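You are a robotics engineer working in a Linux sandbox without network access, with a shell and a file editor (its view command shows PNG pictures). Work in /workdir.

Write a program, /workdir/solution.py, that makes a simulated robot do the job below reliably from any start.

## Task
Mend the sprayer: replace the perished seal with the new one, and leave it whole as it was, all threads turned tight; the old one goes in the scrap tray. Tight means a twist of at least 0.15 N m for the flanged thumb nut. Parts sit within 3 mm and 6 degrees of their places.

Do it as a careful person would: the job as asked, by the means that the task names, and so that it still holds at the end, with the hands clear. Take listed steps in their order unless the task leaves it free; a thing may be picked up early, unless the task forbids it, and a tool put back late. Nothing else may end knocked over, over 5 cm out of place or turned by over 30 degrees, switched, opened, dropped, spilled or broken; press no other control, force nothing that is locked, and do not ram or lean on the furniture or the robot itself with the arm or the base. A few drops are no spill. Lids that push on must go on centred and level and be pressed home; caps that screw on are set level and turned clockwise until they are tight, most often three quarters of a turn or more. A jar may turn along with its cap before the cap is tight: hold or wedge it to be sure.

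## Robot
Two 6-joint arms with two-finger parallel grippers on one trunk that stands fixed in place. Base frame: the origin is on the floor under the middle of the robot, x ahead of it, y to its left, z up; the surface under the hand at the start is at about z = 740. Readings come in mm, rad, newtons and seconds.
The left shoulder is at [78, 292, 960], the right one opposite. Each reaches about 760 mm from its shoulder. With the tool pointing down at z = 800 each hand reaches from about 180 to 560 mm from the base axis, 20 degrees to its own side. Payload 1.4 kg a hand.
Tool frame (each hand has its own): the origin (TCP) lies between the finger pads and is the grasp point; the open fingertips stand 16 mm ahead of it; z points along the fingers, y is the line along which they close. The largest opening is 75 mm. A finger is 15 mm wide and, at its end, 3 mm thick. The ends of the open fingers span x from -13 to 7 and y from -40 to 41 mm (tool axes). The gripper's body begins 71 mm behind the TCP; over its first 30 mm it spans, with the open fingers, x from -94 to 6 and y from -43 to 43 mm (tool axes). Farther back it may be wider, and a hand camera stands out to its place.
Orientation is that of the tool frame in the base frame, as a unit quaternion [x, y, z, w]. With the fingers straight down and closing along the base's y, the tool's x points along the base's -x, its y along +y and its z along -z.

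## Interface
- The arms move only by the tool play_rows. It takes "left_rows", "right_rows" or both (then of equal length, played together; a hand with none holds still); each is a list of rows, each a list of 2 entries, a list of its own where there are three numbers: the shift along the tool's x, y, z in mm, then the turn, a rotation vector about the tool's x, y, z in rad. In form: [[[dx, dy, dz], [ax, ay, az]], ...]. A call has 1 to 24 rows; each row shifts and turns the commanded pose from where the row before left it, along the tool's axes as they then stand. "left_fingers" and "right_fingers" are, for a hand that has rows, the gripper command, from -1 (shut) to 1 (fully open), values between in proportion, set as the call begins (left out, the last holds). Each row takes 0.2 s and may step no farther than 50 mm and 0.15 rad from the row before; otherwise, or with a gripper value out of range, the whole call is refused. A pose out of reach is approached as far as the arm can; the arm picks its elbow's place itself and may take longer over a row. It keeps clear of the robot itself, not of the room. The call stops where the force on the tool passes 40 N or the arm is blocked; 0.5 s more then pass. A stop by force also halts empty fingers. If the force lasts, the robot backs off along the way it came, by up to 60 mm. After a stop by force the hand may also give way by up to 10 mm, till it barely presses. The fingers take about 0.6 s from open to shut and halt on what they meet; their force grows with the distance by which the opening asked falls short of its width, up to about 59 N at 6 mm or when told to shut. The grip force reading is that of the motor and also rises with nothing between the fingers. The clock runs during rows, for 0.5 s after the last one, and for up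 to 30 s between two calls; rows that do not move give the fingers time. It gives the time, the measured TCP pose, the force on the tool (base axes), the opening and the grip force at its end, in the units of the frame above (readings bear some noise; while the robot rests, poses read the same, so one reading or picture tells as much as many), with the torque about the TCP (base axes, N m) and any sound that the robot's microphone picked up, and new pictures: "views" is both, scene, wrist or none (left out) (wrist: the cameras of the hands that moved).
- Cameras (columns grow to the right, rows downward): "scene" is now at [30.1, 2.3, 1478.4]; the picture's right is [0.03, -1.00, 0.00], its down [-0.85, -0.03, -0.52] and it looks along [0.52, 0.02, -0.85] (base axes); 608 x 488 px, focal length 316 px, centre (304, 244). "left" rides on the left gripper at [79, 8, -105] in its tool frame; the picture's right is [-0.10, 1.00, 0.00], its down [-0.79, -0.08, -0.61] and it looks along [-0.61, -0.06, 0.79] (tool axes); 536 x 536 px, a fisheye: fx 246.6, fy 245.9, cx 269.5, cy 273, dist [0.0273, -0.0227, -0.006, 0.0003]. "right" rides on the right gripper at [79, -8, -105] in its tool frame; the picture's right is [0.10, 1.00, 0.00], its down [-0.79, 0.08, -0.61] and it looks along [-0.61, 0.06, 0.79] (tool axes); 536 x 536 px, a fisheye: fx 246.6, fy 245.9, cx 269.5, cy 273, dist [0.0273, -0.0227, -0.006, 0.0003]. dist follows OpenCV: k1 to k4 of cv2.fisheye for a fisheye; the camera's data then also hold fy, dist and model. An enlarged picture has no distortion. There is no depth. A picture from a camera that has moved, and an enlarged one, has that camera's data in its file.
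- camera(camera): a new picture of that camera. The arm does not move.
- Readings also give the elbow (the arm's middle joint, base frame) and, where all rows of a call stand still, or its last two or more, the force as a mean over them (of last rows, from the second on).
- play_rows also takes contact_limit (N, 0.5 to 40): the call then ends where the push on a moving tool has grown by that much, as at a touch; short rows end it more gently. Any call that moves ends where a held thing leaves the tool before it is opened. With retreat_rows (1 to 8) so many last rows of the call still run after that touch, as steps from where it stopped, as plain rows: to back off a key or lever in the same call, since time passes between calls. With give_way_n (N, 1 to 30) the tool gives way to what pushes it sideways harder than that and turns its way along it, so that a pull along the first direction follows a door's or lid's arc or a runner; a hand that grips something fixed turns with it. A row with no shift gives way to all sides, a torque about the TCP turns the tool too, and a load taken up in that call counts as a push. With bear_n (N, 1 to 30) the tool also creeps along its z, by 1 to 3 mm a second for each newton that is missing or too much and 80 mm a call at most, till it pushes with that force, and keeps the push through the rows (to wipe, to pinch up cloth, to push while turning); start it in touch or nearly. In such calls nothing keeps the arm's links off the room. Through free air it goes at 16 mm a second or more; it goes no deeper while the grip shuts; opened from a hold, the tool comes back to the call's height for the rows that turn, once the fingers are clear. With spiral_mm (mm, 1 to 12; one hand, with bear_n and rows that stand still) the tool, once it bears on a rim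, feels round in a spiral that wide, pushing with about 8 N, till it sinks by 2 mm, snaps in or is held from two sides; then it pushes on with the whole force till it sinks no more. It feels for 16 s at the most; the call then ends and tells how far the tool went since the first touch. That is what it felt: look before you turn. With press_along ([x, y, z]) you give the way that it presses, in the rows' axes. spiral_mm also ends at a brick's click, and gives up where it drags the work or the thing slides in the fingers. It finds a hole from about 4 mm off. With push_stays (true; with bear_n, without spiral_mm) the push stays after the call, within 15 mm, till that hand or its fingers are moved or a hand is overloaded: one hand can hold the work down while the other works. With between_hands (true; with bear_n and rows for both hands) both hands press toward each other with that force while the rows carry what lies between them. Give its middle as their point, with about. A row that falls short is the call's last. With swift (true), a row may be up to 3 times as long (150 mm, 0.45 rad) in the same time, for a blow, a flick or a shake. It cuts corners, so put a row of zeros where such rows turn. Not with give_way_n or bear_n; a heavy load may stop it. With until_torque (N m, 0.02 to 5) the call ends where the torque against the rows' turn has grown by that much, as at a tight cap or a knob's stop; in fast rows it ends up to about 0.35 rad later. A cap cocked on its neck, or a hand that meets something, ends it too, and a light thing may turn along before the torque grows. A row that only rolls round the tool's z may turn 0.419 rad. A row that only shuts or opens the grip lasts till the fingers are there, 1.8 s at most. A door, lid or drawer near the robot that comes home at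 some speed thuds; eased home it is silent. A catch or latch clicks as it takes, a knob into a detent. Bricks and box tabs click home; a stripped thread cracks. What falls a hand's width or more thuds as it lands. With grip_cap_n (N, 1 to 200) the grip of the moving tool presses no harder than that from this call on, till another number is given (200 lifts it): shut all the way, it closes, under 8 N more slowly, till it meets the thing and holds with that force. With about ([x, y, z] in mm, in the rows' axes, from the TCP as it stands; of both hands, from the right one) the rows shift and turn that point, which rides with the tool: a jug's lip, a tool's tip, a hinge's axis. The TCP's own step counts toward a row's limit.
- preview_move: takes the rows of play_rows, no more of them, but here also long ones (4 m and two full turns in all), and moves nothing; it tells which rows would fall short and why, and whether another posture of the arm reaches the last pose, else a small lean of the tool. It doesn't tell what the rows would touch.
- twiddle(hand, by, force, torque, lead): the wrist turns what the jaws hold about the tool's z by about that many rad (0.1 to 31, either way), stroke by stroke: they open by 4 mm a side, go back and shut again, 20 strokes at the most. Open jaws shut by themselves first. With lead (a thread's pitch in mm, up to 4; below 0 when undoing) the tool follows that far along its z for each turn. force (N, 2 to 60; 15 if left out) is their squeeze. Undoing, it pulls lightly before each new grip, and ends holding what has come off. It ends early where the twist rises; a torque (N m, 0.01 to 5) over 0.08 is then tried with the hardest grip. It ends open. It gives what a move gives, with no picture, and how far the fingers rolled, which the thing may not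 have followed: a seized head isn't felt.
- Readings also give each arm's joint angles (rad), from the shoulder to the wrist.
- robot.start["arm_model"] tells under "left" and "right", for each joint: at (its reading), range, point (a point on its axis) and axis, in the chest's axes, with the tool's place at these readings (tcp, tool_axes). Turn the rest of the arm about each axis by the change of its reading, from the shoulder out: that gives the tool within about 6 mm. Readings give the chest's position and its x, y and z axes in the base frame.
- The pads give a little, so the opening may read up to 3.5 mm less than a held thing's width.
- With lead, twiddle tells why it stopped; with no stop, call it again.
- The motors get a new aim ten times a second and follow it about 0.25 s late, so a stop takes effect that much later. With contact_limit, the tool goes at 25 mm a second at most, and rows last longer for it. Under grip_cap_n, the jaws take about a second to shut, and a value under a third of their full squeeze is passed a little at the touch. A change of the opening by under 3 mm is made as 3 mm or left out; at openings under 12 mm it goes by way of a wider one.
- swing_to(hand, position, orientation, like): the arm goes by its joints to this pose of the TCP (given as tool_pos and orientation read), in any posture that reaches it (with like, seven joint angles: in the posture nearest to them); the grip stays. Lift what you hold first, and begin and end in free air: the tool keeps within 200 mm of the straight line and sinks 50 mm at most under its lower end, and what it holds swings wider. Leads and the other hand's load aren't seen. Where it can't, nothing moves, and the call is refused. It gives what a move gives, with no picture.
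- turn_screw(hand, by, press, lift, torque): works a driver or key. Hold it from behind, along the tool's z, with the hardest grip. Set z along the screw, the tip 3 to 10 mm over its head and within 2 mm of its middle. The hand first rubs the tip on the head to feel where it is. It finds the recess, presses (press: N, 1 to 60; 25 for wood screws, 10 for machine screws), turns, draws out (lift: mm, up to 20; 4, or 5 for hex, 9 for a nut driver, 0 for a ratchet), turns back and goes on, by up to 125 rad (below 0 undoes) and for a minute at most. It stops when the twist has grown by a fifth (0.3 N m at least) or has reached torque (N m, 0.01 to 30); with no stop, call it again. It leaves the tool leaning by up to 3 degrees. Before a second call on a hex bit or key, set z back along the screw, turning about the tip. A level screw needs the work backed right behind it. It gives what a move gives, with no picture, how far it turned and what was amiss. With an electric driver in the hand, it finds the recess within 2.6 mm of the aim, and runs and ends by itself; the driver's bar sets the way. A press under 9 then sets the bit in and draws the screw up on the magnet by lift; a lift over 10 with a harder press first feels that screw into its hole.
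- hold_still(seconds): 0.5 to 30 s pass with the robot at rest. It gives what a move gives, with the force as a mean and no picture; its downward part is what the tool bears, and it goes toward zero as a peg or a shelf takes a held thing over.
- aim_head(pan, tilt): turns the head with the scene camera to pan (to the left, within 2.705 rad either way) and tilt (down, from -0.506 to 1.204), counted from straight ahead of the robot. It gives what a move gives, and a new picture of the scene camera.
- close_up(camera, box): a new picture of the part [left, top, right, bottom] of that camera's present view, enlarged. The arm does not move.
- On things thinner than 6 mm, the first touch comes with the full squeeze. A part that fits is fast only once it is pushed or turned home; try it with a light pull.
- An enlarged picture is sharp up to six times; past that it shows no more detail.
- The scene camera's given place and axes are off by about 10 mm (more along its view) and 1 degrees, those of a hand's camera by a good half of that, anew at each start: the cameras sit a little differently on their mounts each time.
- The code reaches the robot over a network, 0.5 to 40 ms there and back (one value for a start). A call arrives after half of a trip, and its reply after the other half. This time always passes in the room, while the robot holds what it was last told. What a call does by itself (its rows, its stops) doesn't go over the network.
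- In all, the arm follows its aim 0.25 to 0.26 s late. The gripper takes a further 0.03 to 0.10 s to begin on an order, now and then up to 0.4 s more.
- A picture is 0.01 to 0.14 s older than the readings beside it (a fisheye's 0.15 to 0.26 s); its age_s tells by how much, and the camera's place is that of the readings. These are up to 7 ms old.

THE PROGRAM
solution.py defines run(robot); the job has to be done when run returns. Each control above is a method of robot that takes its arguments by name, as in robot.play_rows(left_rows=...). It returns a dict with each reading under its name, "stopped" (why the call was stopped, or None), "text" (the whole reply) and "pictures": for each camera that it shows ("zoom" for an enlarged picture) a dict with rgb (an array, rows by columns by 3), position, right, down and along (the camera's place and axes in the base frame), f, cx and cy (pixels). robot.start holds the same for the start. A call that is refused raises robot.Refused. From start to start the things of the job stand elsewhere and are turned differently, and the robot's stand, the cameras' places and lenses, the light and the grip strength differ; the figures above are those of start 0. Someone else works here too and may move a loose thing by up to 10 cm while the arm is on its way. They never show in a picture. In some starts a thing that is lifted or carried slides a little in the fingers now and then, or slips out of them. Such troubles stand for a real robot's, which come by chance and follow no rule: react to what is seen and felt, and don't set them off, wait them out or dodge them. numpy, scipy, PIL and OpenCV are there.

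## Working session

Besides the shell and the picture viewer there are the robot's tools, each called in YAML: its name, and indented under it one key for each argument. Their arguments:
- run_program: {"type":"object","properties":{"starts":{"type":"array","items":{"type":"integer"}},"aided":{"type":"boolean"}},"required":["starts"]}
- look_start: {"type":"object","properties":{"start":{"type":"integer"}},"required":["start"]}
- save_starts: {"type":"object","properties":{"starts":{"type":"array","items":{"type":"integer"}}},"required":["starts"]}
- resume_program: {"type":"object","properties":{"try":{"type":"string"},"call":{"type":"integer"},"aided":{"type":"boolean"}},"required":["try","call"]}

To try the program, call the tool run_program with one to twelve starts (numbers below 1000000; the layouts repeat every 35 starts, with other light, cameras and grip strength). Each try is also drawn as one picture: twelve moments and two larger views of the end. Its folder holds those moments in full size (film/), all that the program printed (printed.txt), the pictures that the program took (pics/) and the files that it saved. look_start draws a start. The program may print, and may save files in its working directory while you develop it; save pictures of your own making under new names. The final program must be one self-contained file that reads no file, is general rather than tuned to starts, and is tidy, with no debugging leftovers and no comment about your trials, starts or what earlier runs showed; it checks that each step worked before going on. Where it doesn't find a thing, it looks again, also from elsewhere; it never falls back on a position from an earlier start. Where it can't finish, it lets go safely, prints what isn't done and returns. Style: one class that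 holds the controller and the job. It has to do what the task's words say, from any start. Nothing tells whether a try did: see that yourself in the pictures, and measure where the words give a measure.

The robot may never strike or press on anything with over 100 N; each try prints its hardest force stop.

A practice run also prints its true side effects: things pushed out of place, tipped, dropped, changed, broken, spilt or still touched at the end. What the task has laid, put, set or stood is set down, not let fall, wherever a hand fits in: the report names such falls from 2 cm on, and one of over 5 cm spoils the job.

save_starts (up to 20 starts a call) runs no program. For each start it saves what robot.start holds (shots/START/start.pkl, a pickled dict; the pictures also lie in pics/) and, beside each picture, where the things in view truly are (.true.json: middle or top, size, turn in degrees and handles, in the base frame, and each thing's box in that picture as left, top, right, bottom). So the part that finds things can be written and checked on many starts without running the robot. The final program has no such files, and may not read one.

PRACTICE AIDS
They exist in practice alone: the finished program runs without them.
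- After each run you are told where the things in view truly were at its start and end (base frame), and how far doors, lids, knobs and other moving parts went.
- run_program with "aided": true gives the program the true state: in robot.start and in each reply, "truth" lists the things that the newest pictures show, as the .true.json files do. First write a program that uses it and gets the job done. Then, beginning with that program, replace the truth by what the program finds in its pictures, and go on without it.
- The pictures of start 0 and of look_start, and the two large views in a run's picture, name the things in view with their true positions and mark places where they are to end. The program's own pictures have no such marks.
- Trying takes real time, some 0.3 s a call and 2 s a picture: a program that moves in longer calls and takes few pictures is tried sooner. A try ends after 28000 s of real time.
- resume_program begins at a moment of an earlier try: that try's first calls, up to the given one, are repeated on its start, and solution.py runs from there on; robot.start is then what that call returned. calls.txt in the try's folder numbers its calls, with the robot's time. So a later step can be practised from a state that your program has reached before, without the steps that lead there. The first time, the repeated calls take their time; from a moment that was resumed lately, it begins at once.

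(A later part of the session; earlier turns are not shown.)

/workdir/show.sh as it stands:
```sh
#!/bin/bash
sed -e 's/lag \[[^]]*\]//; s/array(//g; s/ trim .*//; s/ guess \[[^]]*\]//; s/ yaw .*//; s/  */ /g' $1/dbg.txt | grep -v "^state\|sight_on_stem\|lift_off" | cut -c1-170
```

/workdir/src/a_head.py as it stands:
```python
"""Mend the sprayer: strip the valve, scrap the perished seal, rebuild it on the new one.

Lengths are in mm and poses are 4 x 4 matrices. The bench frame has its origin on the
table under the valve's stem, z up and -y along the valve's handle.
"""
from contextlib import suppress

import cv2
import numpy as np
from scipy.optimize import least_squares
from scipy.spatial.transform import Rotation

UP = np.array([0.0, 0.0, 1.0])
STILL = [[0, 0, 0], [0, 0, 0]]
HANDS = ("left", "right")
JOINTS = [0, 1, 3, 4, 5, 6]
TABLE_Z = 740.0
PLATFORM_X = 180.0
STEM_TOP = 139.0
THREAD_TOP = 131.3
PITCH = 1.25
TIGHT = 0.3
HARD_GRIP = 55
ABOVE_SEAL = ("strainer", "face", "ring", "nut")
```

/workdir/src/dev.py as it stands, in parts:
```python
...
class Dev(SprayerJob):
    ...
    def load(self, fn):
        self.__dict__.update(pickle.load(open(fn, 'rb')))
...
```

View /workdir/runs/027_start102/film.png

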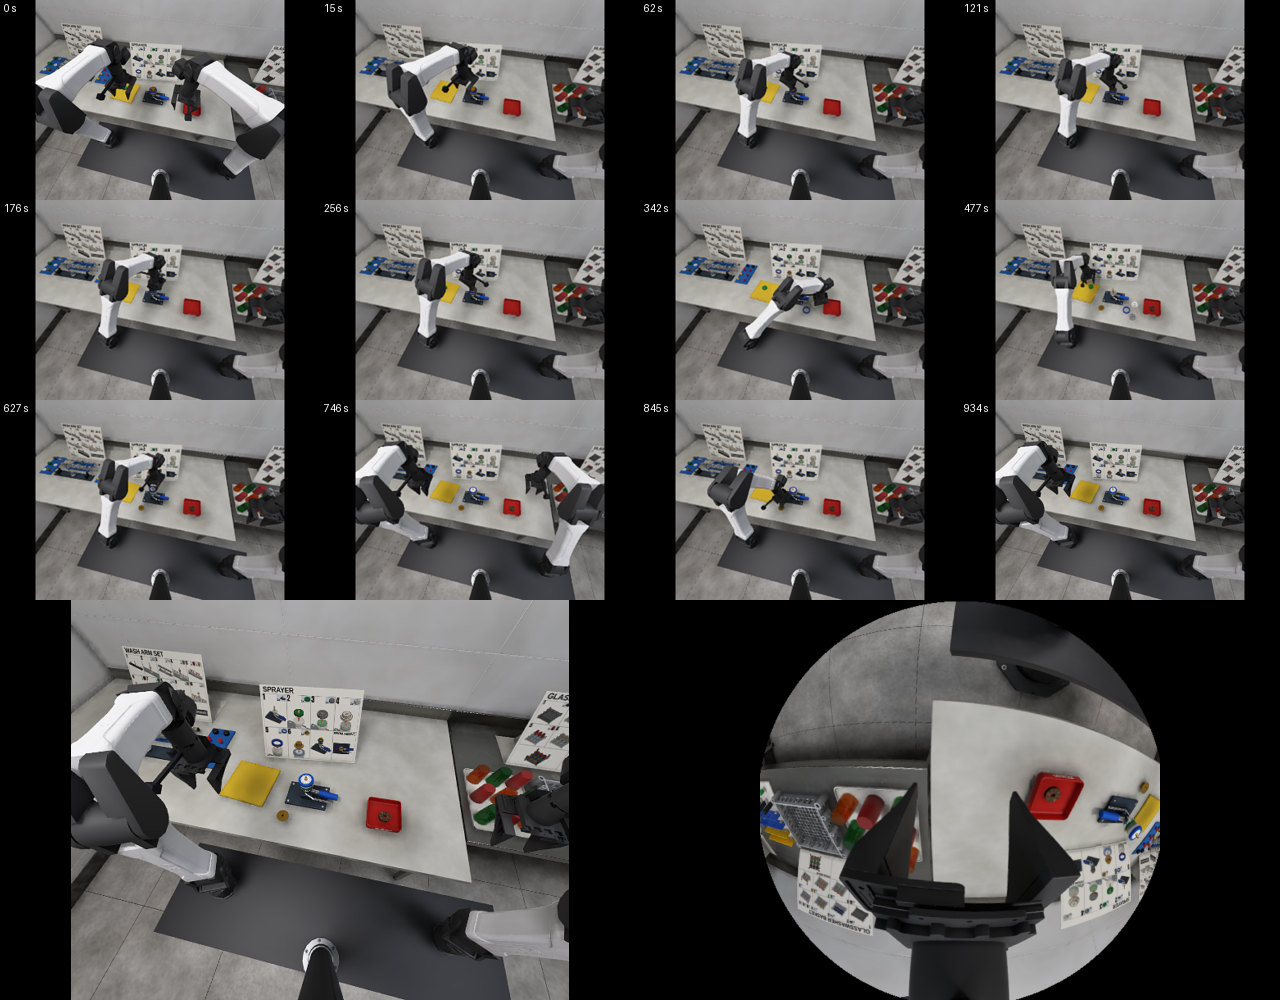

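```bash
cd /workdir && ./show.sh runs/027_start102 | grep -v "fingers 0 34\|swing\|twist\|comes_away" | head -150 | cut -c1-200; grep -n "nut" runs/027_start102/dbg.txt | grep true | cut -c1-220 | head -20; ls runs/027_start102 runs/027_start102/k | head -100
```

```text
wall 03:10:27
[4-6 t7.7] find_stand -> True
[8-8 t7.7] spot . new seal [60.0, 240.0, 4.0] . . -> [51.0, 279.8, 4.1]
[6-8 t7.7] search new seal [0.0, 0.0, 0.0] -> [51.0, 279.8, 4.1]
[10-10 t7.7] spot . tray [60.0, -240.0, 4.0] . . -> [-27.9, -315.2, 0.0]
[8-10 t7.7] search tray [0.0, 0.0, 0.0] -> [-27.9, -315.2, 0.0]
[0-13 t7.7] prepare -> None
[16-18 t14.4] find_fingers left -> True
 [20] stand l True n13 q0.85 [ 5.91 2.7 2.72 3.57 -0.29 -2.08]
 [24] stand l True n1 q0.85 [-1.05 -0.89 -0.53 0.04 0.17 -0.11]
 [28] stand l True n1 q0.85 [-0.3 0.99 0. -0.02 0.12 0.06]
[13-28 t25.3] calibrate left -> None
choose left 0.18 [-1.93 1.27] -0.33 stem [470.04 160.74 740. ]
choose left 0.18 [-1.93 1.27] -0.33 stem [470.04 160.74 740. ]
 [33] fit nut q0.92 ([ -0.36, 0.84, 123.28]), [-0.58, 0.3 ])) true [0.0, 0.0, 124.0] tilt 0
 [33] stand l True n1 q0.85 [ 0.34 -0.87 1.15 0.04 0.06 0.02]
 [36] stand l True n13 q0.82 [ 0.27 -2.37 -1.9 -0.03 -0.05 -0.2 ]
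 [40] stand l True n13 q0.85 [ 2.53 5.08 -0. 0.03 -0.03 0.22]
[45 t56.2] fingers 0 55 l [ 0.58 1.49 148.02] F [2.3, -0.7, 2.4] T [0.18, 0.34, 0.03] w 26.4 52.2
 [131] fit nut q0.88 ([ -0.89, 4.71, 150.9 ]), [0.66, 0.67])) true [-2.0, 0.0, 151.0] tilt 1
[33-132 t262.9] unscrew 124.43 -> None
 STOPPED 137 play_rows stopped in row 17 (left hand): the held thing left the tool; the commanded pose is now the measured one
 SOUND 137 ['heard: thud']
[139 t269.3] LOCATE nut l [-110.15 21.03 182.27] F [0.5, 0.8, 0.8] T [-0.02, 0.01, 0.02] w 45.1 0.1
 true [-115.0, 72.0, 2.0] tilt 172
[141-141 t269.3] spot . nut [-109.55, 19.53, 4.0] . -> None
[145-145 t273.9] spot . nut [-100.0, 80.0, 4.0] . . -> None
[146-146 t273.9] spot . nut [-210.66, 80.0, 4.0] . . -> None
[147-147 t273.9] spot . nut [60.0, 80.0, 4.0] . . -> None
[148-148 t273.9] spot . nut [-100.0, 240.0, 4.0] . . -> None
[149-149 t273.9] spot . nut [60.0, 240.0, 4.0] . . -> None
[150-150 t273.9] spot . nut [-100.0, 400.0, 4.0] . . -> None
[151-151 t273.9] spot . nut [60.0, 400.0, 4.0] . . -> None
[154-154 t278.1] spot . nut [-100.0, 80.0, 4.0] . . -> None
[157-157 t281.0] spot . nut [-100.0, -80.0, 4.0] . . -> None
[160-160 t284.1] spot . nut [-210.66, 80.0, 4.0] . . -> [-109.5, 77.0, 4.3]
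[141-160 t284.1] search nut [-109.55, 19.53, 4.0] -> [-109.5, 77.0, 4.3]
 located False [-109.55 77.02 4.25] true [-115.0, 72.0, 2.0] tilt 172
[160-160 t284.1] remove nut -> True
choose left 0.18 [-1.94 1.26] -0.34 stem [470.04 160.74 740. ]
 [165] fit ring q0.89 ([ 2.2 , 0.36, 112.95]), [0.06, 0.04])) true [0.0, 0.0, 114.0] tilt 0
 [165] stand l True n1 q0.83 [-2.11 -0.46 1.07 0.02 -0.03 0.04]
[168 t296.3] fingers 0 25 l [ -1.51 -0.23 119.06] F [0.4, 0.1, 2.1] T [0.04, 0.01, 0.01] w 56.9 25.6
 [171] fit ring q0.77 ([ 5.26, -2.72, 148.66]), [-3.13, -1.14])) true [0.0, 0.0, 114.0] tilt 0
[177-182 t311.8] lower left . . -> -0.2
[174-184 t314.5] set_down left [-90.0, -130.0, 0.0] -2.06 -> True
 [186] fit ring q0.99 ([ -89.12, -121.54, 1.97]), [0.29, 0.56])) true [0.0, 0.0, 114.0] tilt 0
[160-186 t314.5] remove ring -> True
choose left 0.18 [-1.93 1.27] -0.33 stem [470.04 160.74 740. ]
 [192] fit face q0.85 ([ 0.45, 1.99, 105.02]), [-0.04, -0.09])) true [0.0, 0.0, 104.0] tilt 0
 [192] stand l True n1 q0.77 [-0.27 -1.77 -0.81 -0.05 0.05 -0.07]
[199 t332.8] fingers 0 18 l [ -0.68 1.23 135.79] F [-1.8, 0.4, 0.4] T [0.0, 0.03, 0.03] w 38.4 15.7
 [202] fit face q0.80 ([ 0.69, 0.46, 153.12]), [ 0.08, -0.03])) true [0.0, 0.0, 104.0] tilt 0
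[207-211 t345.1] lower left . . -> 1.2
[205-213 t348.0] set_down left [-30.0, -180.0, 0.0] -1.31 -> True
 [215] fit face q0.87 ([ -30.27, -180.3 , 2.62]), [0.07, 0.48])) true [0.0, 0.0, 104.0] tilt 0
[186-215 t348.0] remove face -> True
choose left 0.18 [-1.93 1.27] -0.33 stem [470.04 160.74 740. ]
 [220] fit strainer q0.84 ([-0.18, 0.47, 91.24]), [ 0.57, -0.18])) true [0.0, 0.0, 92.0] tilt 0
 [220] stand l True n1 q0.77 [-0.31 -0.26 1.21 0.01 -0.07 0.01]
[223 t361.4] fingers 0 16 l [ -1.37 0.83 110.85] F [-0.2, 0.1, 1.6] T [-0.07, 0.06, 0.0] w 47.5 15.0
 [226] fit strainer q0.92 ([ 0.78, 0.06, 155.06]), [ 0.26, -0.1 ])) true [0.0, 0.0, 92.0] tilt 0
[231-235 t374.8] lower left . . -> 1.7
[229-237 t377.5] set_down left [-140.0, -180.0, 0.0] -1.49 -> True
 [239] fit strainer q0.92 ([-140.51, -179.24, 2.46]), [0.13, 0.24])) true [0.0, 0.0, 92.0] tilt 0
[215-239 t377.5] remove strainer -> True
choose left 0.18 [-1.94 1.26] -0.34 stem [470.04 160.74 740. ]
 [245] fit old seal q0.87 ([ 0.55, 0.75, 83.1 ]), [ 0.06, -0.04])) true [0.0, 0.0, 82.0] tilt 0
 [245] stand l True n1 q0.82 [-0.3 -0.63 -0.97 0.04 0.07 0.01]
[250 t393.3] fingers 0 14 l [ -2.7 0.62 101.15] F [0.3, 0.3, 0.8] T [-0.03, 0.03, -0.02] w 42.7 11.2
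 [253] fit old seal q0.91 ([ 0.11, -0.76, 154.67]), [-0.12, -0.01])) true [0.0, 0.0, 82.0] tilt 0
[259-264 t407.0] lower left . . -> -0.8
[257-266 t409.9] set_down left [-130.0, -50.0, 0.0] -1.22 -> True
 [268] fit old seal q0.95 ([-130.29, -50.03, -0.5 ]), [0.11, 0.48])) true [0.0, 0.0, 82.0] tilt 0
[274-276 t421.4] find_fingers right -> True
 [278] stand r True n13 q0.90 [ 1.62 -7.04 0.01 -0.52 0.47 -2.03]
 [282] stand r True n1 q0.84 [ 1.46 2.32 1.31 -0.34 0.38 0.04]
 [286] stand r True n13 q0.85 [-2.18 -1.75 -3.08 -0.1 0.06 0.21]
[271-286 t429.7] calibrate right -> None
 [291] fit old seal q0.93 ([-132.25, -44.92, 0.96]), [-0.2 , -0.72])) true [0.0, 0.0, 82.0] tilt 0
[298 t446.7] fingers 0 14 r [-133.74 -45.88 19.87] F [-0.5, -0.5, 2.1] T [-0.01, 0.02, 0.0] w 43.7 8.4
 [301] fit old seal q0.90 ([-134.85, -48.64, 15.32]), [0.01, 0.43])) true [0.0, 0.0, 82.0] tilt 0
[268-301 t448.5] take_lying right old seal 0.25 -> True
[268-301 t448.5] fetch old seal right 0.25 -> None
[305-305 t453.4] spot . tray [-27.9, -315.18, 0.0] . -> [-31.7, -320.2, 0.0]
[306-312 t461.8] lower right . . -> -4.4
[305-314 t464.7] set_down right [-31.73, -320.18, 4.0] 0.37 -> True
 [316] fit old seal q0.98 ([ -37.8 , -322.51, 1.43]), [-0.14, 0.67])) true [0.0, 0.0, 82.0] tilt 0
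[253-316 t464.7] scrap -> None
[239-316 t464.7] remove old seal -> True
choose left 0.18 [-1.94 1.26] -0.34 stem [470.04 160.74 740. ]
 [323] fit new seal q0.05 None true [47.0, 277.0, 8.0] tilt 0
[323-323 t474.4] spot . new seal [50.96, 279.81, 4.12] . . -> [75.7, 223.5, 5.4]
 [328] fit new seal q0.96 ([ 72.17, 223.29, 9.39]), [-0.16, -0.51])) true [47.0, 277.0, 8.0] tilt 0
[331 t483.0] fingers 0 14 l [ 70.45 223.89 28.09] F [-1.7, -0.8, 0.1] T [0.04, -0.06, 0.01] w 43.4 9.6
 [334] fit new seal q0.90 ([ 71.48, 223.54, 29.03]), [-0.26, -0.5 ])) true [47.0, 277.0, 8.0] tilt 0
[318-334 t484.7] take_lying left new seal 0.18 -> True
[318-334 t484.7] fetch new seal left 0.18 -> None
 [338] fit new seal q0.91 ([ -0.72, -0.66, 161.34]), [0.13, 0.23])) true [47.0, 277.0, 8.0] tilt 0
 [338] stand l True n1 q0.85 [ 1.63 2.38 -0.89 0.01 0.04 0.03]
 [342] fit new seal q0.93 ([ 0.27, 0.38, 143.97]), [0.06, 0.11])) true [47.0, 277.0, 8.0] tilt 0
 [342] stand l True n1 q0.88 [-0.13 -0.45 0.11 0.02 -0. 0.01]
[334-351 t501.2] thread_on -> True
[351-360 t512.1] lower left . -> -1.6
[334-360 t512.1] put_on new seal -> None
 [364] fit new seal q0.92 ([ 0.28, -0.07, 82.19]), [-0.1 , -0.09])) true [47.0, 277.0, 8.0] tilt 0
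 [364] stand l True n1 q0.83 [ 0.15 0.05 -0.12 0.02 0.05 0.04]
[360-364 t514.6] seated new seal -> True
[316-364 t514.6] mount_part new seal -> True
choose left 0.18 [-1.93 1.27] -0.33 stem [470.04 160.74 740. ]
 [371] fit strainer q0.92 ([-138.17, -179.55, -0.49]), [ 0.29, -0.08])) true [0.0, 0.0, 92.0] tilt 0
[374 t529.0] fingers 0 16 l [-139.09 -178.64 18.37] F [0.5, 0.2, 1.1] T [-0.01, 0.02, 0.06] w 46.8 14.8
 [377] fit strainer q0.90 ([-138.02, -178.77, 20.85]), [0.25, 0.05])) true [0.0, 0.0, 92.0] tilt 0
[364-377 t530.7] take_lying left strainer 0.18 -> True
[364-377 t530.7] fetch strainer left 0.18 -> None
 [381] fit strainer q0.91 ([ 0.32, -0.14, 159.73]), [ 0.03, -0.16])) true [0.0, 0.0, 92.0] tilt 0
 [381] stand l True n1 q0.85 [-0.31 -2.63 0.87 -0.03 0.04 -0.04]
 [384] fit strainer q0.93 ([ 0.06, 0. , 143.91]), [-0.1 , -0.17])) true [0.0, 0.0, 92.0] tilt 0
 [384] stand l True n1 q0.83 [-0.03 0.64 -0.31 0. 0.01 0.01]
[377-387 t542.7] thread_on -> True
[387-395 t552.1] lower left . -> -0.9
[377-395 t552.1] put_on strainer -> None
 [399] fit strainer q0.87 ([ 0.86, -0.68, 93.43]), [ 0.46, -0.19])) true [0.0, 0.0, 92.0] tilt 0
 [399] stand l True n1 q0.80 [-0.76 0.65 -1.3 -0. -0.1 -0.03]
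[395-399 t554.6] seated strainer -> True
[364-399 t554.6] mount_part strainer -> True
choose left 0.18 [-1.93 1.27] -0.33 stem [470.04 160.74 740. ]
 [405] fit face q0.88 ([ -31.28, -181.04, -0.48]), [0.1 , 0.28])) true [0.0, 0.0, 104.0] tilt 0
[412 t571.5] fingers 0 18 l [ -31.44 -180.17 29.37] F [0.4, -0.5, -0.4] T [0.03, 0.02, 0.0] w 38.6 14.9
 [415] fit face q0.88 ([ -30.44, -180.89, 19.53]), [0.31, 0.15])) true [0.0, 0.0, 104.0] tilt 0
[399-415 t573.2] take_lying left face 0.18 -> True
[399-415 t573.2] fetch face left 0.18 -> None
 [419] fit face q0.81 ([ -2.16, -0.01, 159.03]), [0.09, 0.17])) true [0.0, 0.0, 104.0] tilt 0
 [419] stand l True n1 q0.78 [ 0.89 -1.84 0.59 0.01 0.07 -0.02]
 [424] fit face q0.85 ([ -0.28, -0.86, 143.96]), [-0.11, -0.07])) true [0.0, 0.0, 104.0] tilt 0
 [424] stand l True n1 q0.80 [-0.29 1.05 0.61 -0. -0.01 0.02]
[415-430 t588.7] thread_on -> True
[430-436 t595.6] lower left . -> -0.3
[415-436 t595.6] put_on face -> None
 [440] fit face q0.86 ([ 0.54, -0. , 104.72]), [ 0.18, -0.15])) true [0.0, 0.0, 104.0] tilt 0
 [440] stand l True n1 q0.82 [-0.42 -0.04 -0.74 -0.03 -0.1 -0.01]
[436-440 t598.1] seated face -> True
[399-440 t598.1] mount_part face -> True
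choose left 0.18 [-1.94 1.26] -0.34 stem [470.04 160.74 740. ]
 [447] fit ring q0.96 ([ -92.26, -125.8 , -1.11]), [0.39, 0.57])) true [0.0, 0.0, 114.0] tilt 0
[451 t614.8] fingers 0 25 l [ -91.25 -125.01 18.95] F [-0.5, 0.2, 0.1] T [-0.04, 0.01, 0.0] w 31.4 21.0
 [454] fit ring q0.69 ([ -91.78, -124.66, 20.1 ]), [ 3.14, -0.58])) true [0.0, 0.0, 114.0] tilt 0
[440-454 t616.5] take_lying left ring 0.18 -> True
[440-454 t616.5] fetch ring left 0.18 -> None
 [459] fit ring q0.67 ([ -2.33, 1.19, 161.93]), [ 0.43, -1.72])) true [0.0, 0.0, 114.0] tilt 0
16:   [33] fit nut q0.92 (array([ -0.36,   0.84, 123.28]), array([-0.58,  0.3 ])) guess [  0.   0. 124.] true [0.0, 0.0, 124.0] tilt 0 yaw -90.0
53:   [131] fit nut q0.88 (array([ -0.89,   4.71, 150.9 ]), array([0.66, 0.67])) guess [ -1.41   0.62 151.02] true [-2.0, 0.0, 151.0] tilt 1 yaw 83.0
219:   [486] fit nut q0.38 None guess [-109.55   77.02    4.25] true [-115.0, 72.0, 2.0] tilt 172 yaw 75.0
246:   [559] fit nut q0.36 None guess [-109.55   77.02    4.25] true [-115.0, 72.0, 2.0] tilt 172 yaw 75.0
273:   [632] fit nut q0.38 None guess [-109.55   77.02    4.25] true [-115.0, 72.0, 2.0] tilt 172 yaw 75.0
runs/027_start102:
calls.txt
dbg.txt
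film
film.png
k
pics
printed.txt
solution.py
st0013_remove.pkl
st0033_unscrew.pkl
st0160_remove.pkl
st0186_remove.pkl
st0215_remove.pkl
st0239_remove.pkl
st0253_scrap.pkl
st0316_mount_part.pkl
st0364_mount_part.pkl
st0399_mount_part.pkl
st0440_mount_part.pkl
st0480_mount_part.pkl
st0552_mount_part.pkl
st0625_mount_part.pkl
state.pkl

runs/027_start102/k:
0020_obs.pkl
0024_obs.pkl
0028_obs.pkl
0033_obs.pkl
0036_obs.pkl
0040_obs.pkl
0131_obs.pkl
0165_obs.pkl
0171_obs.pkl
0186_obs.pkl
0192_obs.pkl
0202_obs.pkl
0215_obs.pkl
0220_obs.pkl
0226_obs.pkl
0239_obs.pkl
0245_obs.pkl
0253_obs.pkl
0268_obs.pkl
0278_obs.pkl
0282_obs.pkl
0286_obs.pkl
0291_obs.pkl
0301_obs.pkl
0316_obs.pkl
0323_obs.pkl
0328_obs.pkl
0334_obs.pkl
0338_obs.pkl
0342_obs.pkl
0364_obs.pkl
0371_obs.pkl
0377_obs.pkl
0381_obs.pkl
0384_obs.pkl
0399_obs.pkl
0405_obs.pkl
0415_obs.pkl
0419_obs.pkl
0424_obs.pkl
0440_obs.pkl
0447_obs.pkl
0454_obs.pkl
0459_obs.pkl
0464_obs.pkl
0480_obs.pkl
0486_obs.pkl
0559_obs.pkl
0632_obs.pkl
```

```bash
cd /workdir && cat > v1.py <<'E'
import pickle,sys,numpy as np,cv2
ims=[]
for f in sys.argv[2:]:
    d=pickle.load(open(f,'rb'))
    ims+= [cv2.resize(np.clip(v['image'].astype(np.float32),0,255).astype(np.uint8),(536,536)) for v in d['views']]
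rows=[np.hstack(ims[i:i+2]) for i in range(0,len(ims),2)]
cv2.imwrite(sys.argv[1],np.vstack(rows)[...,::-1])
E
python3 v1.py /tmp/a.png runs/027_start102/k/0131_obs.pkl runs/027_start102/k/0486_obs.pkl; sed -n 128,142p runs/027_start102/calls.txt | cut -c1-300; grep -l "LOCATE" runs/02[3-7]_*/dbg.txt; grep -h -A3 "LOCATE" runs/02[3-7]_*/dbg.txt | cut -c1-200; grep -c "STOPPED.*left the tool" runs/02[3-7]_*/dbg.txt | grep -v ":0"
```

```text
128 257.9 s play_rows
129 259.5 s play_rows
130 259.5 s camera
131 259.5 s close_up
132 262.9 s play_rows
133 263.0 s camera
134 263.1 s preview_move
135 263.1 s preview_move
136 263.2 s preview_move
137 267.2 s play_rows
138 268.6 s play_rows
139 269.3 s play_rows
140 269.3 s camera
141 269.4 s camera
142 269.6 s preview_move
runs/024_start26/dbg.txt
runs/025_start42/dbg.txt
runs/027_start102/dbg.txt
runs/027_start42/dbg.txt
runs/027_start77/dbg.txt
[195 t347.9] LOCATE strainer l [-108.94    3.73  170.94] lag [  2. -12.  -7.  -0.  -1.   5.] F [0.1, -0.3, -0.3] T [-0.01, 0.02, -0.01] w 66.1 0.0
    true [-135.0, -25.0, 0.0] tilt 0 yaw 164.0
[197-197 t347.9] spot . strainer [-112.39, 1.73, 4.0] . -> [-134.7, -24.3, 3.5]
   located False [-134.73  -24.26    3.53] true [-135.0, -25.0, 0.0] tilt 0 yaw 164.0
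--
[141 t304.5] LOCATE nut r [-56.16  23.76 176.  ] lag [  4. -12.   0.   2.   2.   7.] F [2.8, 2.5, 0.2] T [-0.02, 0.01, 0.01] w 45.3 0.0
    true [6.0, -1.0, 132.0] tilt 0 yaw 59.0
[143-143 t304.5] spot . nut [-46.9, 23.17, 4.0] . -> None
[146-146 t309.7] spot . nut [-100.0, 80.0, 4.0] . . -> None
--
    self.st(hand,'LOCATE '+name); self.look('scene'); P('   ',self.tr(name)); SprayerJob.locate(self,hand,name,at); P('   located',name in self.stack,self.lying.get(name,np.eye(4))[:3,3],self.tr(name)
                                                                              ~~~~~~~~~~~~~~~~~^^^^^^^^^^^^^^^^^^^
  File "solution.py", line 1077, in locate
    self.lying[name] = self.search(name, near) if pose is None else pose
--
[139 t269.3] LOCATE nut l [-110.15   21.03  182.27] lag [ 2. -1.  1. -1.  2.  1.] F [0.5, 0.8, 0.8] T [-0.02, 0.01, 0.02] w 45.1 0.1
    true [-115.0, 72.0, 2.0] tilt 172 yaw 75.0
[141-141 t269.3] spot . nut [-109.55, 19.53, 4.0] . -> None
[145-145 t273.9] spot . nut [-100.0, 80.0, 4.0] . . -> None
--
[383 t549.5] LOCATE strainer r [-168.96  205.33  169.44] lag [-1.  9. -6.  5. -0. -1.] F [-1.5, -2.7, -0.8] T [0.04, -0.03, 0.03] w 65.8 0.1
    true [-178.0, 220.0, 0.0] tilt 0 yaw -71.0
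[385-385 t549.5] spot . strainer [-166.56, 210.93, 4.0] . -> [-177.9, 218.1, 3.5]
   located False [-177.94  218.08    3.47] true [-178.0, 220.0, 0.0] tilt 0 yaw -71.0
--
[139 t277.9] LOCATE nut r [  8.85   5.02 177.26] lag [  5. -11.   4.   3.   3.   5.] F [0.7, 0.7, -0.1] T [0.01, -0.01, 0.0] w 44.6 0.1
    true [0.0, 0.0, 132.0] tilt 0 yaw 60.0
   [144] fit nut q0.93 (array([ -0.26,   1.8 , 128.53]), array([0.82, 1.23])) guess [  0.   0. 124.] true [0.0, 0.0, 132.0] tilt 0 yaw 60.0
   [144] stand r True n25 q0.78 [ 0.15 -2.24  3.61 -0.    0.06 -0.05] trim [ 0.12 -1.63  2.14]
--
[163 t345.6] LOCATE nut r [  5.48   3.54 191.5 ] lag [ -0.  -8.  11. -26.   1.   2.] F [-2.8, -1.9, -1.4] T [0.0, 0.01, 0.04] w 44.8 0.0
    true [0.0, 0.0, 132.0] tilt 0 yaw 49.0
   [168] fit nut q0.96 (array([ -0.38,   1.04, 132.58]), array([0.87, 0.74])) guess [  0.   0. 124.] true [0.0, 0.0, 132.0] tilt 0 yaw 49.0
   [168] stand r False n25 q0.81 [ 0.  0.  0.  0. -0. -0.] trim [-0.54  1.31 -0.6 ]
--
[196 t421.9] LOCATE nut r [-109.6    81.06  170.87] lag [  2. -22.  -5.   4.   2.   3.] F [-1.1, -0.9, -0.5] T [0.03, -0.02, -0.03] w 44.6 0.3
    true [-112.0, 79.0, 0.0] tilt 0 yaw 5.0
[198-198 t421.9] spot . nut [-111.96, 81.99, 4.0] . -> [-111.9, 77.6, 3.6]
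   located False [-111.9    77.59    3.65] true [-112.0, 79.0, 0.0] tilt 0 yaw 5.0
runs/024_start0/dbg.txt:1
runs/024_start2/dbg.txt:1
runs/024_start26/dbg.txt:1
runs/025_start42/dbg.txt:1
runs/025_start48/dbg.txt:1
runs/025_start58/dbg.txt:1
runs/027_start102/dbg.txt:1
runs/027_start42/dbg.txt:1
runs/027_start58/dbg.txt:1
runs/027_start70/dbg.txt:1
runs/027_start77/dbg.txt:3
```

View /tmp/a.png

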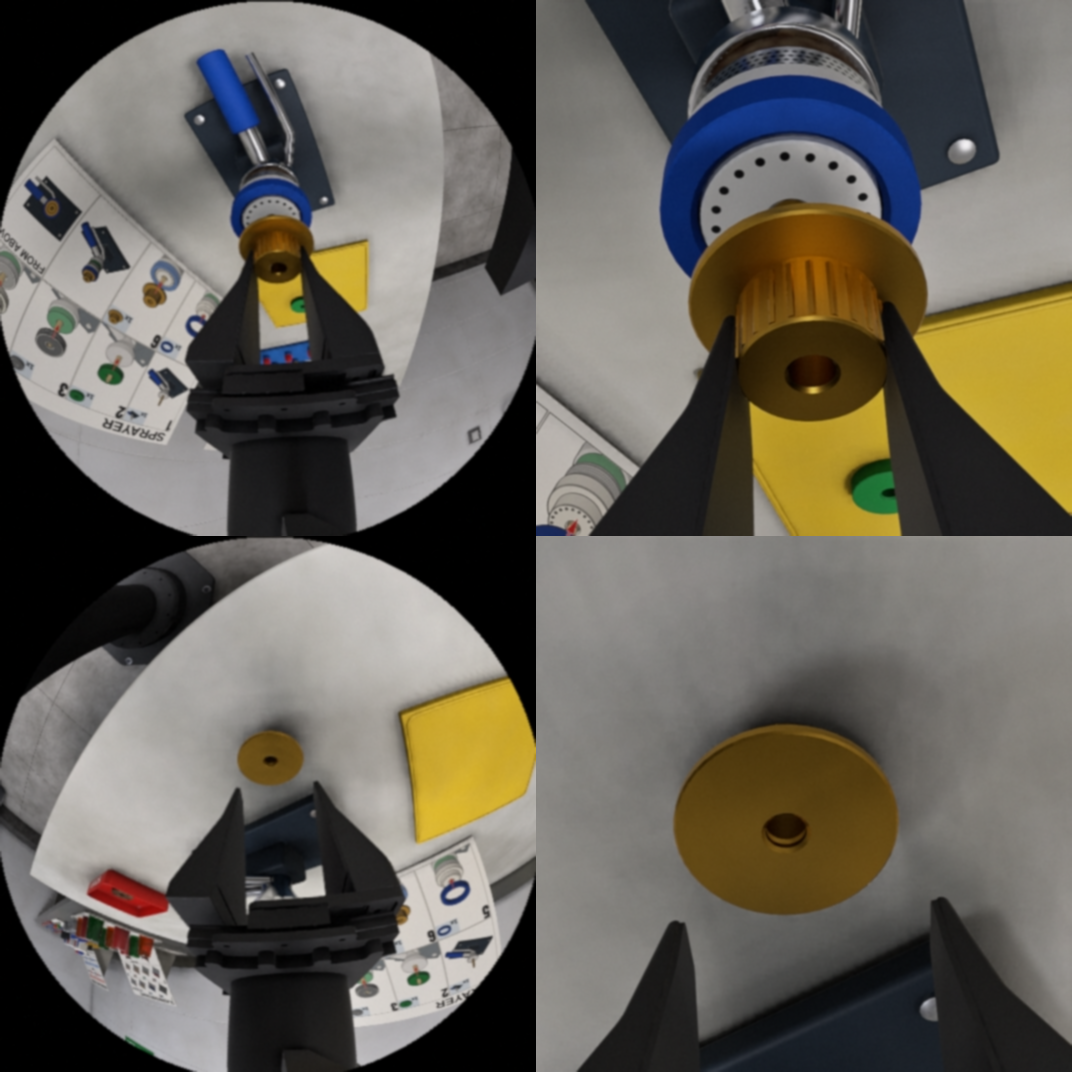

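```bash
cd /workdir && for s in 77 42 58 70; do echo == $s; ./show.sh runs/027_start$s | grep -B6 -A14 "left the tool" | cut -c1-190; done | head -190
```

```text
== 77
[121 t240.2] swing z138.3 to 1.99 at 1.99 True r [ 0.3 -2.52 155.75] F [-5.3, -2.9, 0.9] T [0.13, -0.24, -0.06] w 27.0 31.4
[121-123 t242.4] comes_away -> False
[127 t251.5] fingers 0 34 r [ -2.37 2.25 154.71] F [-0.1, 1.2, 1.3] T [0.07, 0.02, 0.03] w 26.6 28.5
[128 t256.7] swing z138.3 to 1.99 at 1.99 True r [ 0.07 -1.95 155.24] F [0.6, 1.0, -0.3] T [-0.01, -0.02, -0.06] w 26.6 28.6
[128-130 t259.4] comes_away -> False
[134 t268.5] fingers 0 34 r [ -1.98 1.49 155.4 ] F [0.7, 0.6, 1.4] T [-0.05, -0.08, 0.01] w 27.0 29.9
 STOPPED 135 play_rows stopped in row 13 (right hand): the held thing left the tool; the commanded pose is now the measured one
[135 t271.9] swing z138.3 to 1.99 at 0.55 False r [ 13.31 9.94 160.11] F [1.0, 0.3, -0.1] T [0.01, -0.01, 0.04] w 0.0 41.2
[135-136 t273.5] comes_away -> True
[139 t277.9] LOCATE nut r [ 8.85 5.02 177.26] F [0.7, 0.7, -0.1] T [0.01, -0.01, 0.0] w 44.6 0.1
 true [0.0, 0.0, 132.0] tilt 0
 [144] fit nut q0.93 ([ -0.26, 1.8 , 128.53]), [0.82, 1.23])) true [0.0, 0.0, 132.0] tilt 0
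 [144] stand r True n25 q0.78 [ 0.15 -2.24 3.61 -0. 0.06 -0.05]
 located True [0. 0. 0.] true [0.0, 0.0, 132.0] tilt 0
choose right 0.27 [-1.02 2.08] 0.58 stem [461.03 -43.75 740. ]
 [147] fit nut q0.95 ([ -0.59, -0.59, 135.36]), [0.67, 0.89])) true [0.0, 0.0, 132.0] tilt 0
 [147] stand r True n25 q0.80 [ 0.1 -0.01 -3.02 0.02 -0.07 0.04]
 [150] stand r True n25 q0.79 [ 1.39 1.82 0.39 -0.03 -0.05 0.05]
 [154] stand r True n25 q0.80 [-1.67 1.43 -0.45 0.03 -0.03 -0.05]
[158 t337.1] fingers 0 55 r [ -2.45 2.36 156.98] F [0.7, 0.4, 0.8] T [-0.1, 0.2, 0.01] w 26.8 53.9
 STOPPED 159 play_rows stopped in row 13 (right hand): the held thing left the tool; the commanded pose is now the measured one
[159 t340.4] swing z139.3 to 2.08 at 0.52 False r [ 17.14 9.63 163.27] F [-0.4, 0.2, -0.6] T [-0.01, -0.07, 0.0] w 0.0 40.7
[159-160 t342.0] comes_away -> True
[163 t345.6] LOCATE nut r [ 5.48 3.54 191.5 ] F [-2.8, -1.9, -1.4] T [0.0, 0.01, 0.04] w 44.8 0.0
 true [0.0, 0.0, 132.0] tilt 0
 [168] fit nut q0.96 ([ -0.38, 1.04, 132.58]), [0.87, 0.74])) true [0.0, 0.0, 132.0] tilt 0
 [168] stand r False n25 q0.81 [ 0. 0. 0. 0. -0. -0.]
 located True [0. 0. 0.] true [0.0, 0.0, 132.0] tilt 0
choose right 0.27 [-1.02 1.98] 0.58 stem [461.03 -43.75 740. ]
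 [171] fit nut q0.94 ([ -0.11, 1.95, 130.95]), [0.58, 0.9 ])) true [0.0, 0.0, 132.0] tilt 0
 [171] stand r True n25 q0.80 [ 0.75 -2.31 1.64 -0.04 0.1 0.06]
 [174] stand r True n25 q0.75 [ 2.03 0.98 -0.68 0.03 0.08 -0.09]
 [177] stand r True n25 q0.79 [-1.07 0.79 -0.75 0.02 -0.03 -0.12]
[183 t404.3] fingers 0 55 r [ -1.2 2.11 156.86] F [-0.2, -1.3, -0.1] T [0.01, 0.02, 0.03] w 26.4 54.1
[184 t409.5] swing z139.5 to 1.98 at 1.91 True r [ 0.18 -0.21 156.98] F [-1.8, 2.7, -0.5] T [0.02, -0.13, -0.69] w 26.4 53.7
[184-185 t411.0] comes_away -> True
 [188] fit nut q0.91 ([ -2.8 , 3.61, 151.4 ]), [0.51, 0.21])) true [-1.0, 0.0, 153.0] tilt 1
[171-189 t415.6] unscrew 132.53 -> None
 STOPPED 194 play_rows stopped in row 15 (right hand): the held thing left the tool; the commanded pose is now the measured one
 SOUND 194 ['heard: thud']
[196 t421.9] LOCATE nut r [-109.6 81.06 170.87] F [-1.1, -0.9, -0.5] T [0.03, -0.02, -0.03] w 44.6 0.3
 true [-112.0, 79.0, 0.0] tilt 0
[198-198 t421.9] spot . nut [-111.96, 81.99, 4.0] . -> [-111.9, 77.6, 3.6]
 located False [-111.9 77.59 3.65] true [-112.0, 79.0, 0.0] tilt 0
[198-198 t421.9] remove nut -> True
choose right 0.27 [-1.02 2.08] 0.58 stem [461.03 -43.75 740. ]
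 [203] fit ring q0.84 ([ 1. , -0.2 , 114.09]), [0.14, 0.14])) true [-1.0, 0.0, 114.0] tilt 0
 [203] stand r True n1 q0.79 [-0.87 0.22 -0.17 0.06 -0.04 -0.02]
[210 t436.8] fingers 0 25 r [ -1.85 -0.45 121.57] F [1.5, 0.5, 1.2] T [0.0, 0.04, 0.0] w 56.4 21.6
 [213] fit ring q0.91 ([ 1.44, 0.5 , 158.94]), [-0.81, -0.07])) true [0.0, 1.0, 157.0] tilt 1
[218-223 t449.8] lower right . . -> 3.4
[216-225 t452.5] set_down right [-160.0, 140.0, 0.0] 1.49 -> True
 [227] fit ring q0.95 ([-160.35, 138.54, 2.94]), [ 0.01, -0.59])) true [-157.0, 138.0, 0.0] tilt 0
== 42
choose right 0.36 [-0.92 1.98] 0.58 stem [483.82 -52.51 740. ]
 [369] fit strainer q0.90 ([-170.22, 210.07, 1.87]), [0.19, 0.06])) true [-167.0, 210.0, 0.0] tilt 0
[376 t542.7] fingers 0 16 r [-172.26 205.92 21.39] F [-0.5, 0.1, -0.4] T [0.02, -0.02, 0.02] w 48.2 11.5
 [379] fit strainer q0.95 ([-169.31, 210.55, 22.34]), [0.23, 0.28])) true [-167.0, 211.0, 19.0] tilt 0
[362-379 t544.5] take_lying right strainer 0.36 -> True
[362-379 t544.5] fetch strainer right 0.36 -> None
 STOPPED 381 play_rows stopped in row 8 (right hand): the held thing left the tool; the commanded pose is now the measured one
[383 t549.5] LOCATE strainer r [-168.96 205.33 169.44] F [-1.5, -2.7, -0.8] T [0.04, -0.03, 0.03] w 65.8 0.1
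 true [-178.0, 220.0, 0.0] tilt 0
[385-385 t549.5] spot . strainer [-166.56, 210.93, 4.0] . -> [-177.9, 218.1, 3.5]
 located False [-177.94 218.08 3.47] true [-178.0, 220.0, 0.0] tilt 0
choose right 0.36 [-0.92 1.98] 0.58 stem [483.82 -52.51 740. ]
 [390] fit strainer q0.92 ([-180.84, 220.19, 2.49]), [0.18, 0.02])) true [-178.0, 220.0, 0.0] tilt 0
[394 t560.0] fingers 0 16 r [-182.42 217.58 20.91] F [-0.5, -2.5, 0.7] T [0.03, 0.0, 0.0] w 47.0 11.9
 [397] fit strainer q0.93 ([-180.45, 219.76, 29.78]), [-0.14, -0.41])) true [-178.0, 220.0, 26.0] tilt 0
[385-397 t561.7] take_lying right strainer 0.36 -> True
[385-397 t561.7] fetch strainer right 0.36 -> None
 [401] fit strainer q0.94 ([ 0.16, -0.48, 157.83]), [0.42, 0.33])) true [-2.0, 1.0, 159.0] tilt 0
 [401] stand r True n1 q0.85 [-1.13 2.47 1.09 -0.03 0.05 0.01]
 [405] fit strainer q0.93 ([ -0.64, 0.8 , 143.86]), [-0.17, -0.2 ])) true [-1.0, -1.0, 144.0] tilt 1
 [405] stand r True n1 q0.86 [ 0.38 -1.07 0.13 -0.05 0.03 0.01]
== 58
 [478] stand l True n1 q0.79 [-0.8 1.31 0.1 -0.02 0.03 -0.03]
 [491] fit nut q0.91 ([ -2.84, 1.17, 140.48]), [-1.88, 0.3 ])) true [-4.0, 3.0, 141.0] tilt 4
 [491] stand l True n1 q0.80 [ 0.43 -0.09 0.2 -0.01 -0.02 0.01]
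[468-495 t673.7] thread_on -> True
[495-498 t676.7] lower left . -> -0.3
[468-498 t676.7] put_on nut -> None
 STOPPED 499 play_rows stopped in row 8 (left hand): the held thing left the tool; the commanded pose is now the measured one
[499 t678.8] swing z138.3 to 1.10 at 0.52 False l [ 12.86 3.39 161.79] F [0.2, 2.5, 0.3] T [-0.01, -0.02, 0.0] w 4.0 1.0
[500 t683.3] swing z136.3 to -2.00 at -2.01 True l [ 16.47 -0.76 162.87] F [-1.7, 0.7, 1.2] T [-0.03, -0.03, 0.04] w 0.0 42.4
 twist 0.04 at -2.01 w 0.0
[506 t694.5] fingers 0 34 l [ 0.53 -2.18 154.39] F [1.4, -0.6, 2.1] T [0.08, 0.1, 0.05] w 26.7 29.7
[507 t699.9] swing z135.7 to -2.00 at -2.00 True l [ 1.49 -0.18 154.13] F [-2.2, -0.4, 1.0] T [0.2, 0.41, 0.01] w 26.4 32.8
 twist 0.01 at -2.00 w 26.4
[513 t710.6] fingers 0 34 l [ 0.14 -2.38 153.27] F [1.4, 0.1, 0.4] T [0.21, 0.28, 0.03] w 27.1 29.6
[514 t716.0] swing z135.1 to -2.00 at -2.00 True l [ 1.59 -0.1 152.52] F [0.9, -1.3, 4.4] T [0.05, 0.3, 0.01] w 26.7 32.4
 twist 0.01 at -2.00 w 26.7
[518 t725.1] fingers 0 34 l [ 0.16 -2.11 152.63] F [0.6, -0.3, 0.6] T [0.07, 0.0, 0.07] w 27.1 30.3
[519 t730.5] swing z134.4 to -2.00 at -2.00 True l [ 0.97 0.15 151.63] F [-2.0, -0.3, 0.6] T [0.24, 0.27, 0.04] w 26.7 30.5
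 twist 0.04 at -2.00 w 26.7
[522 t739.0] fingers 0 34 l [ -0.12 -3.36 151.67] F [2.9, -2.1, 1.3] T [0.13, 0.16, 0.05] w 27.1 29.0
[523 t744.4] swing z133.8 to -2.00 at -2.00 True l [ 1.49 0.43 150.98] F [-0.5, -1.2, 2.3] T [0.11, 0.38, 0.07] w 26.7 33.7
== 70
 [548] stand l True n1 q0.80 [-0.38 -1.77 0.25 0.01 -0.01 -0.05]
 [554] fit nut q0.88 ([ -1.38, 0.87, 142.39]), [-0.57, 0.09])) true [-2.0, 2.0, 142.0] tilt 2
 [554] stand l True n1 q0.78 [-0.27 0.36 -0.25 0.01 -0.02 -0.02]
[544-558 t743.0] thread_on -> True
[558-561 t745.8] lower left . -> -0.4
[544-561 t745.8] put_on nut -> None
 STOPPED 562 play_rows stopped in row 8 (left hand): the held thing left the tool; the commanded pose is now the measured one
[562 t748.6] swing z138.3 to 1.15 at 0.43 False l [ 18. 5.2 160.36] F [-0.3, 0.1, -0.2] T [-0.01, -0.05, -0.01] w 0.0 45.2
[563 t753.1] swing z136.3 to -2.05 at -2.06 True l [ 11.86 -5.42 156.46] F [-1.7, 0.7, 0.3] T [0.03, -0.04, 0.06] w 0.0 44.9
 twist 0.06 at -2.06 w 0.0
[570 t765.2] fingers 0 34 l [ -1.71 -1.27 153.75] F [0.5, 0.7, 0.6] T [-0.01, 0.0, -0.01] w 26.9 34.6
[571 t770.5] swing z135.7 to -2.05 at -2.05 True l [ -1.4 1.33 153.79] F [0.5, 0.6, -0.2] T [-0.01, -0.26, 0.06] w 26.9 34.7
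 twist 0.06 at -2.05 w 26.9
[578 t782.9] fingers 0 34 l [ -2.2 -2.12 152.81] F [2.0, -0.7, 0.3] T [0.06, 0.15, 0.0] w 26.9 33.9
[579 t788.2] swing z135.0 to -2.05 at -2.05 True l [ -1.67 1.37 151.67] F [-3.1, 1.3, 0.5] T [0.2, 0.2, 0.08] w 26.9 34.4
 twist 0.08 at -2.05 w 26.9
[586 t800.1] fingers 0 34 l [ -1.71 -1.24 150.99] F [0.4, -0.5, 2.1] T [-0.01, -0.01, 0.0] w 26.9 34.1
[587 t805.5] swing z134.4 to -2.05 at -2.05 True l [ -2.14 0.87 150.11] F [-2.1, 1.3, -0.3] T [0.05, 0.01, 0.06] w 26.6 34.2
 twist 0.06 at -2.05 w 26.6
[594 t817.2] fingers 0 34 l [ -1.36 -0.85 153.85] F [0.2, 0.7, 1.7] T [0.03, 0.0, -0.02] w 26.6 34.7
[595 t822.6] swing z133.8 to -2.05 at -2.05 True l [ -2.81 -1.33 153.2 ] F [1.2, 0.2, 3.0] T [-0.08, 0.01, 0.04] w 26.6 33.8
```

```bash
cd /workdir && cat off.py e14.py; python3 - <<'E'
import pickle,numpy as np
d=pickle.load(open('shots/0/start.pkl','rb'))
np.set_printoptions(precision=2,suppress=True)
for h in ('left','right'):
    m=d['arm_model'][h]
    for k in m: print(h,k,np.array(m[k]).tolist())
E
```

```text
import glob,pickle,json,numpy as np,cv2,sys
from PIL import Image
src=''.join(open('/workdir/'+f).read() for f in ['src/a_head.py','src/a_parts.py','src/b_core.py']+sorted(glob.glob('src/c_*.py',root_dir='/workdir'))+['src/dev.py'])
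_n=__name__; __name__='offline'; exec(compile(src,'sol','exec')); __name__=_n
from vis import tile
class Fake:
    def __init__(s,n): s.start=pickle.load(open(f'/workdir/shots/{n}/start.pkl','rb'))
def job(n=0): return SprayerJob(Fake(n))
def kept(fn):
    d=pickle.load(open(fn,'rb'))
    for k,v in d.items():
        for x in (v if isinstance(v,list) else [v]):
            if isinstance(x,dict) and 'image' in x: x['image']=x['image'].astype(np.float32); x.setdefault('solids',[])
    return d
def draw(j,v,items,k=1,reach=0.8,crop=None):
    im=cv2.resize(np.clip(v['image'],0,255).astype(np.uint8),None,fx=k,fy=k,interpolation=cv2.INTER_CUBIC)
    for shape,pose in items:
        m=j.match(v,shape,pose,reach)
        if m is None: continue
        for uv,o,tr,sp in zip(j.project(v,m[0]),m[2],m[3],m[4]):
            cv2.circle(im,(int(uv[0]*k),int(uv[1]*k)),1,(0,255,0) if abs(o)<2*sp and tr>.2 else (255,0,255),-1)
    return im if crop is None else im[crop[1]*k:crop[3]*k,crop[0]*k:crop[2]*k]
def run(robot):
    j=resume(robot,'/workdir/runs/015_start14/st0022_unscrew.pkl'); h=j.hand
    try:
        j.release(h,'nut')
        j.travel(h,j.over_stem(154))
        j.sight_stand(h,j.observe(h,125*UP))
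        j.move(h,j.over_stem(131),speed=10)
        j.grip_nut(124,j.facing)
        def rep(tag,pic=False):
            if pic: j.look('scene')
            t=j.truth.get('flanged thumb nut',{})
            P(tag,'at %.3f'%(j.bearing(h,j.tool(h))-j.facing),'T',j.now[h+'_ft_torque'],'F',j.now[h+'_force'],'w',j.now[h+'_grip_width'],'yaw',t.get('yaw') if pic else '')
        rep('start',True)
        j.fingers(h,0,200); seq=list(np.arange(-0.05,-1.5,-0.05))
        for i,a in enumerate(seq):
            j.follow(h,[j.over_stem(131,j.facing+a)]*3,free=False)
            rep('aim %.2f'%a,i%2==0)
    except Exception:
        P(traceback.format_exc())
    j.state()
left at [0.4016, 0.04416, 0.00017, 1.62159, 1.47533, 1.57062, 0.40247]
left range [[-2.58309, 3.01942], [-1.53589, 2.05949], [0.0, 0.0], [0.03491, 3.05433], [-1.53589, 1.53589], [0.03491, 3.10669], [-2.05949, 2.05949]]
left point [[60.0, 300.0, -40.9], [78.4, 292.2, 0.0], [78.4, 292.2, 0.0], [89.1, 287.6, 263.7], [318.9, 190.0, 300.2], [355.3, 174.6, 226.2], [318.9, 190.0, 190.9]]
left axis [[0.0, 0.0, -1.0], [0.3909, 0.9204, 0.0], [0.0, 0.0, 0.0], [0.3909, 0.9204, 0.0], [0.3909, 0.9204, 0.0], [0.9204, -0.3909, 0.0004], [-0.0004, 0.0003, 1.0]]
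left slides [False, False, False, False, False, False, False]
left tcp [275.0, 190.0, 59.9]
left tool_axes [[-1.0, -0.0008, -0.0004], [-0.0008, 1.0, -0.0003], [0.0004, -0.0003, -1.0]]
right at [0.74142, 0.24993, 0.0, 1.37864, 1.50884, 1.57359, 0.7388]
right range [[-2.58309, 3.01942], [-1.53589, 2.05949], [0.0, 0.0], [0.03491, 3.05433], [-1.53589, 1.53589], [0.03491, 3.10669], [-2.05949, 2.05949]]
right point [[60.0, -300.0, -40.9], [74.7, -286.5, 0.0], [74.7, -286.5, 0.0], [122.9, -242.4, 255.8], [305.9, -74.9, 301.6], [335.2, -48.0, 227.7], [306.3, -74.7, 192.3]]
right axis [[0.0, 0.0, 1.0], [-0.6753, 0.7376, 0.0], [0.0, 0.0, 0.0], [-0.6753, 0.7376, 0.0], [-0.6753, 0.7376, 0.0], [-0.7376, -0.6753, -0.0042], [0.005, 0.0008, -1.0]]
right slides [False, False, False, False, False, False, False]
right tcp [262.9, -74.7, 61.0]
right tool_axes [[-1.0, -0.0025, -0.005], [-0.0025, 1.0, 0.0008], [0.005, 0.0008, -1.0]]
```

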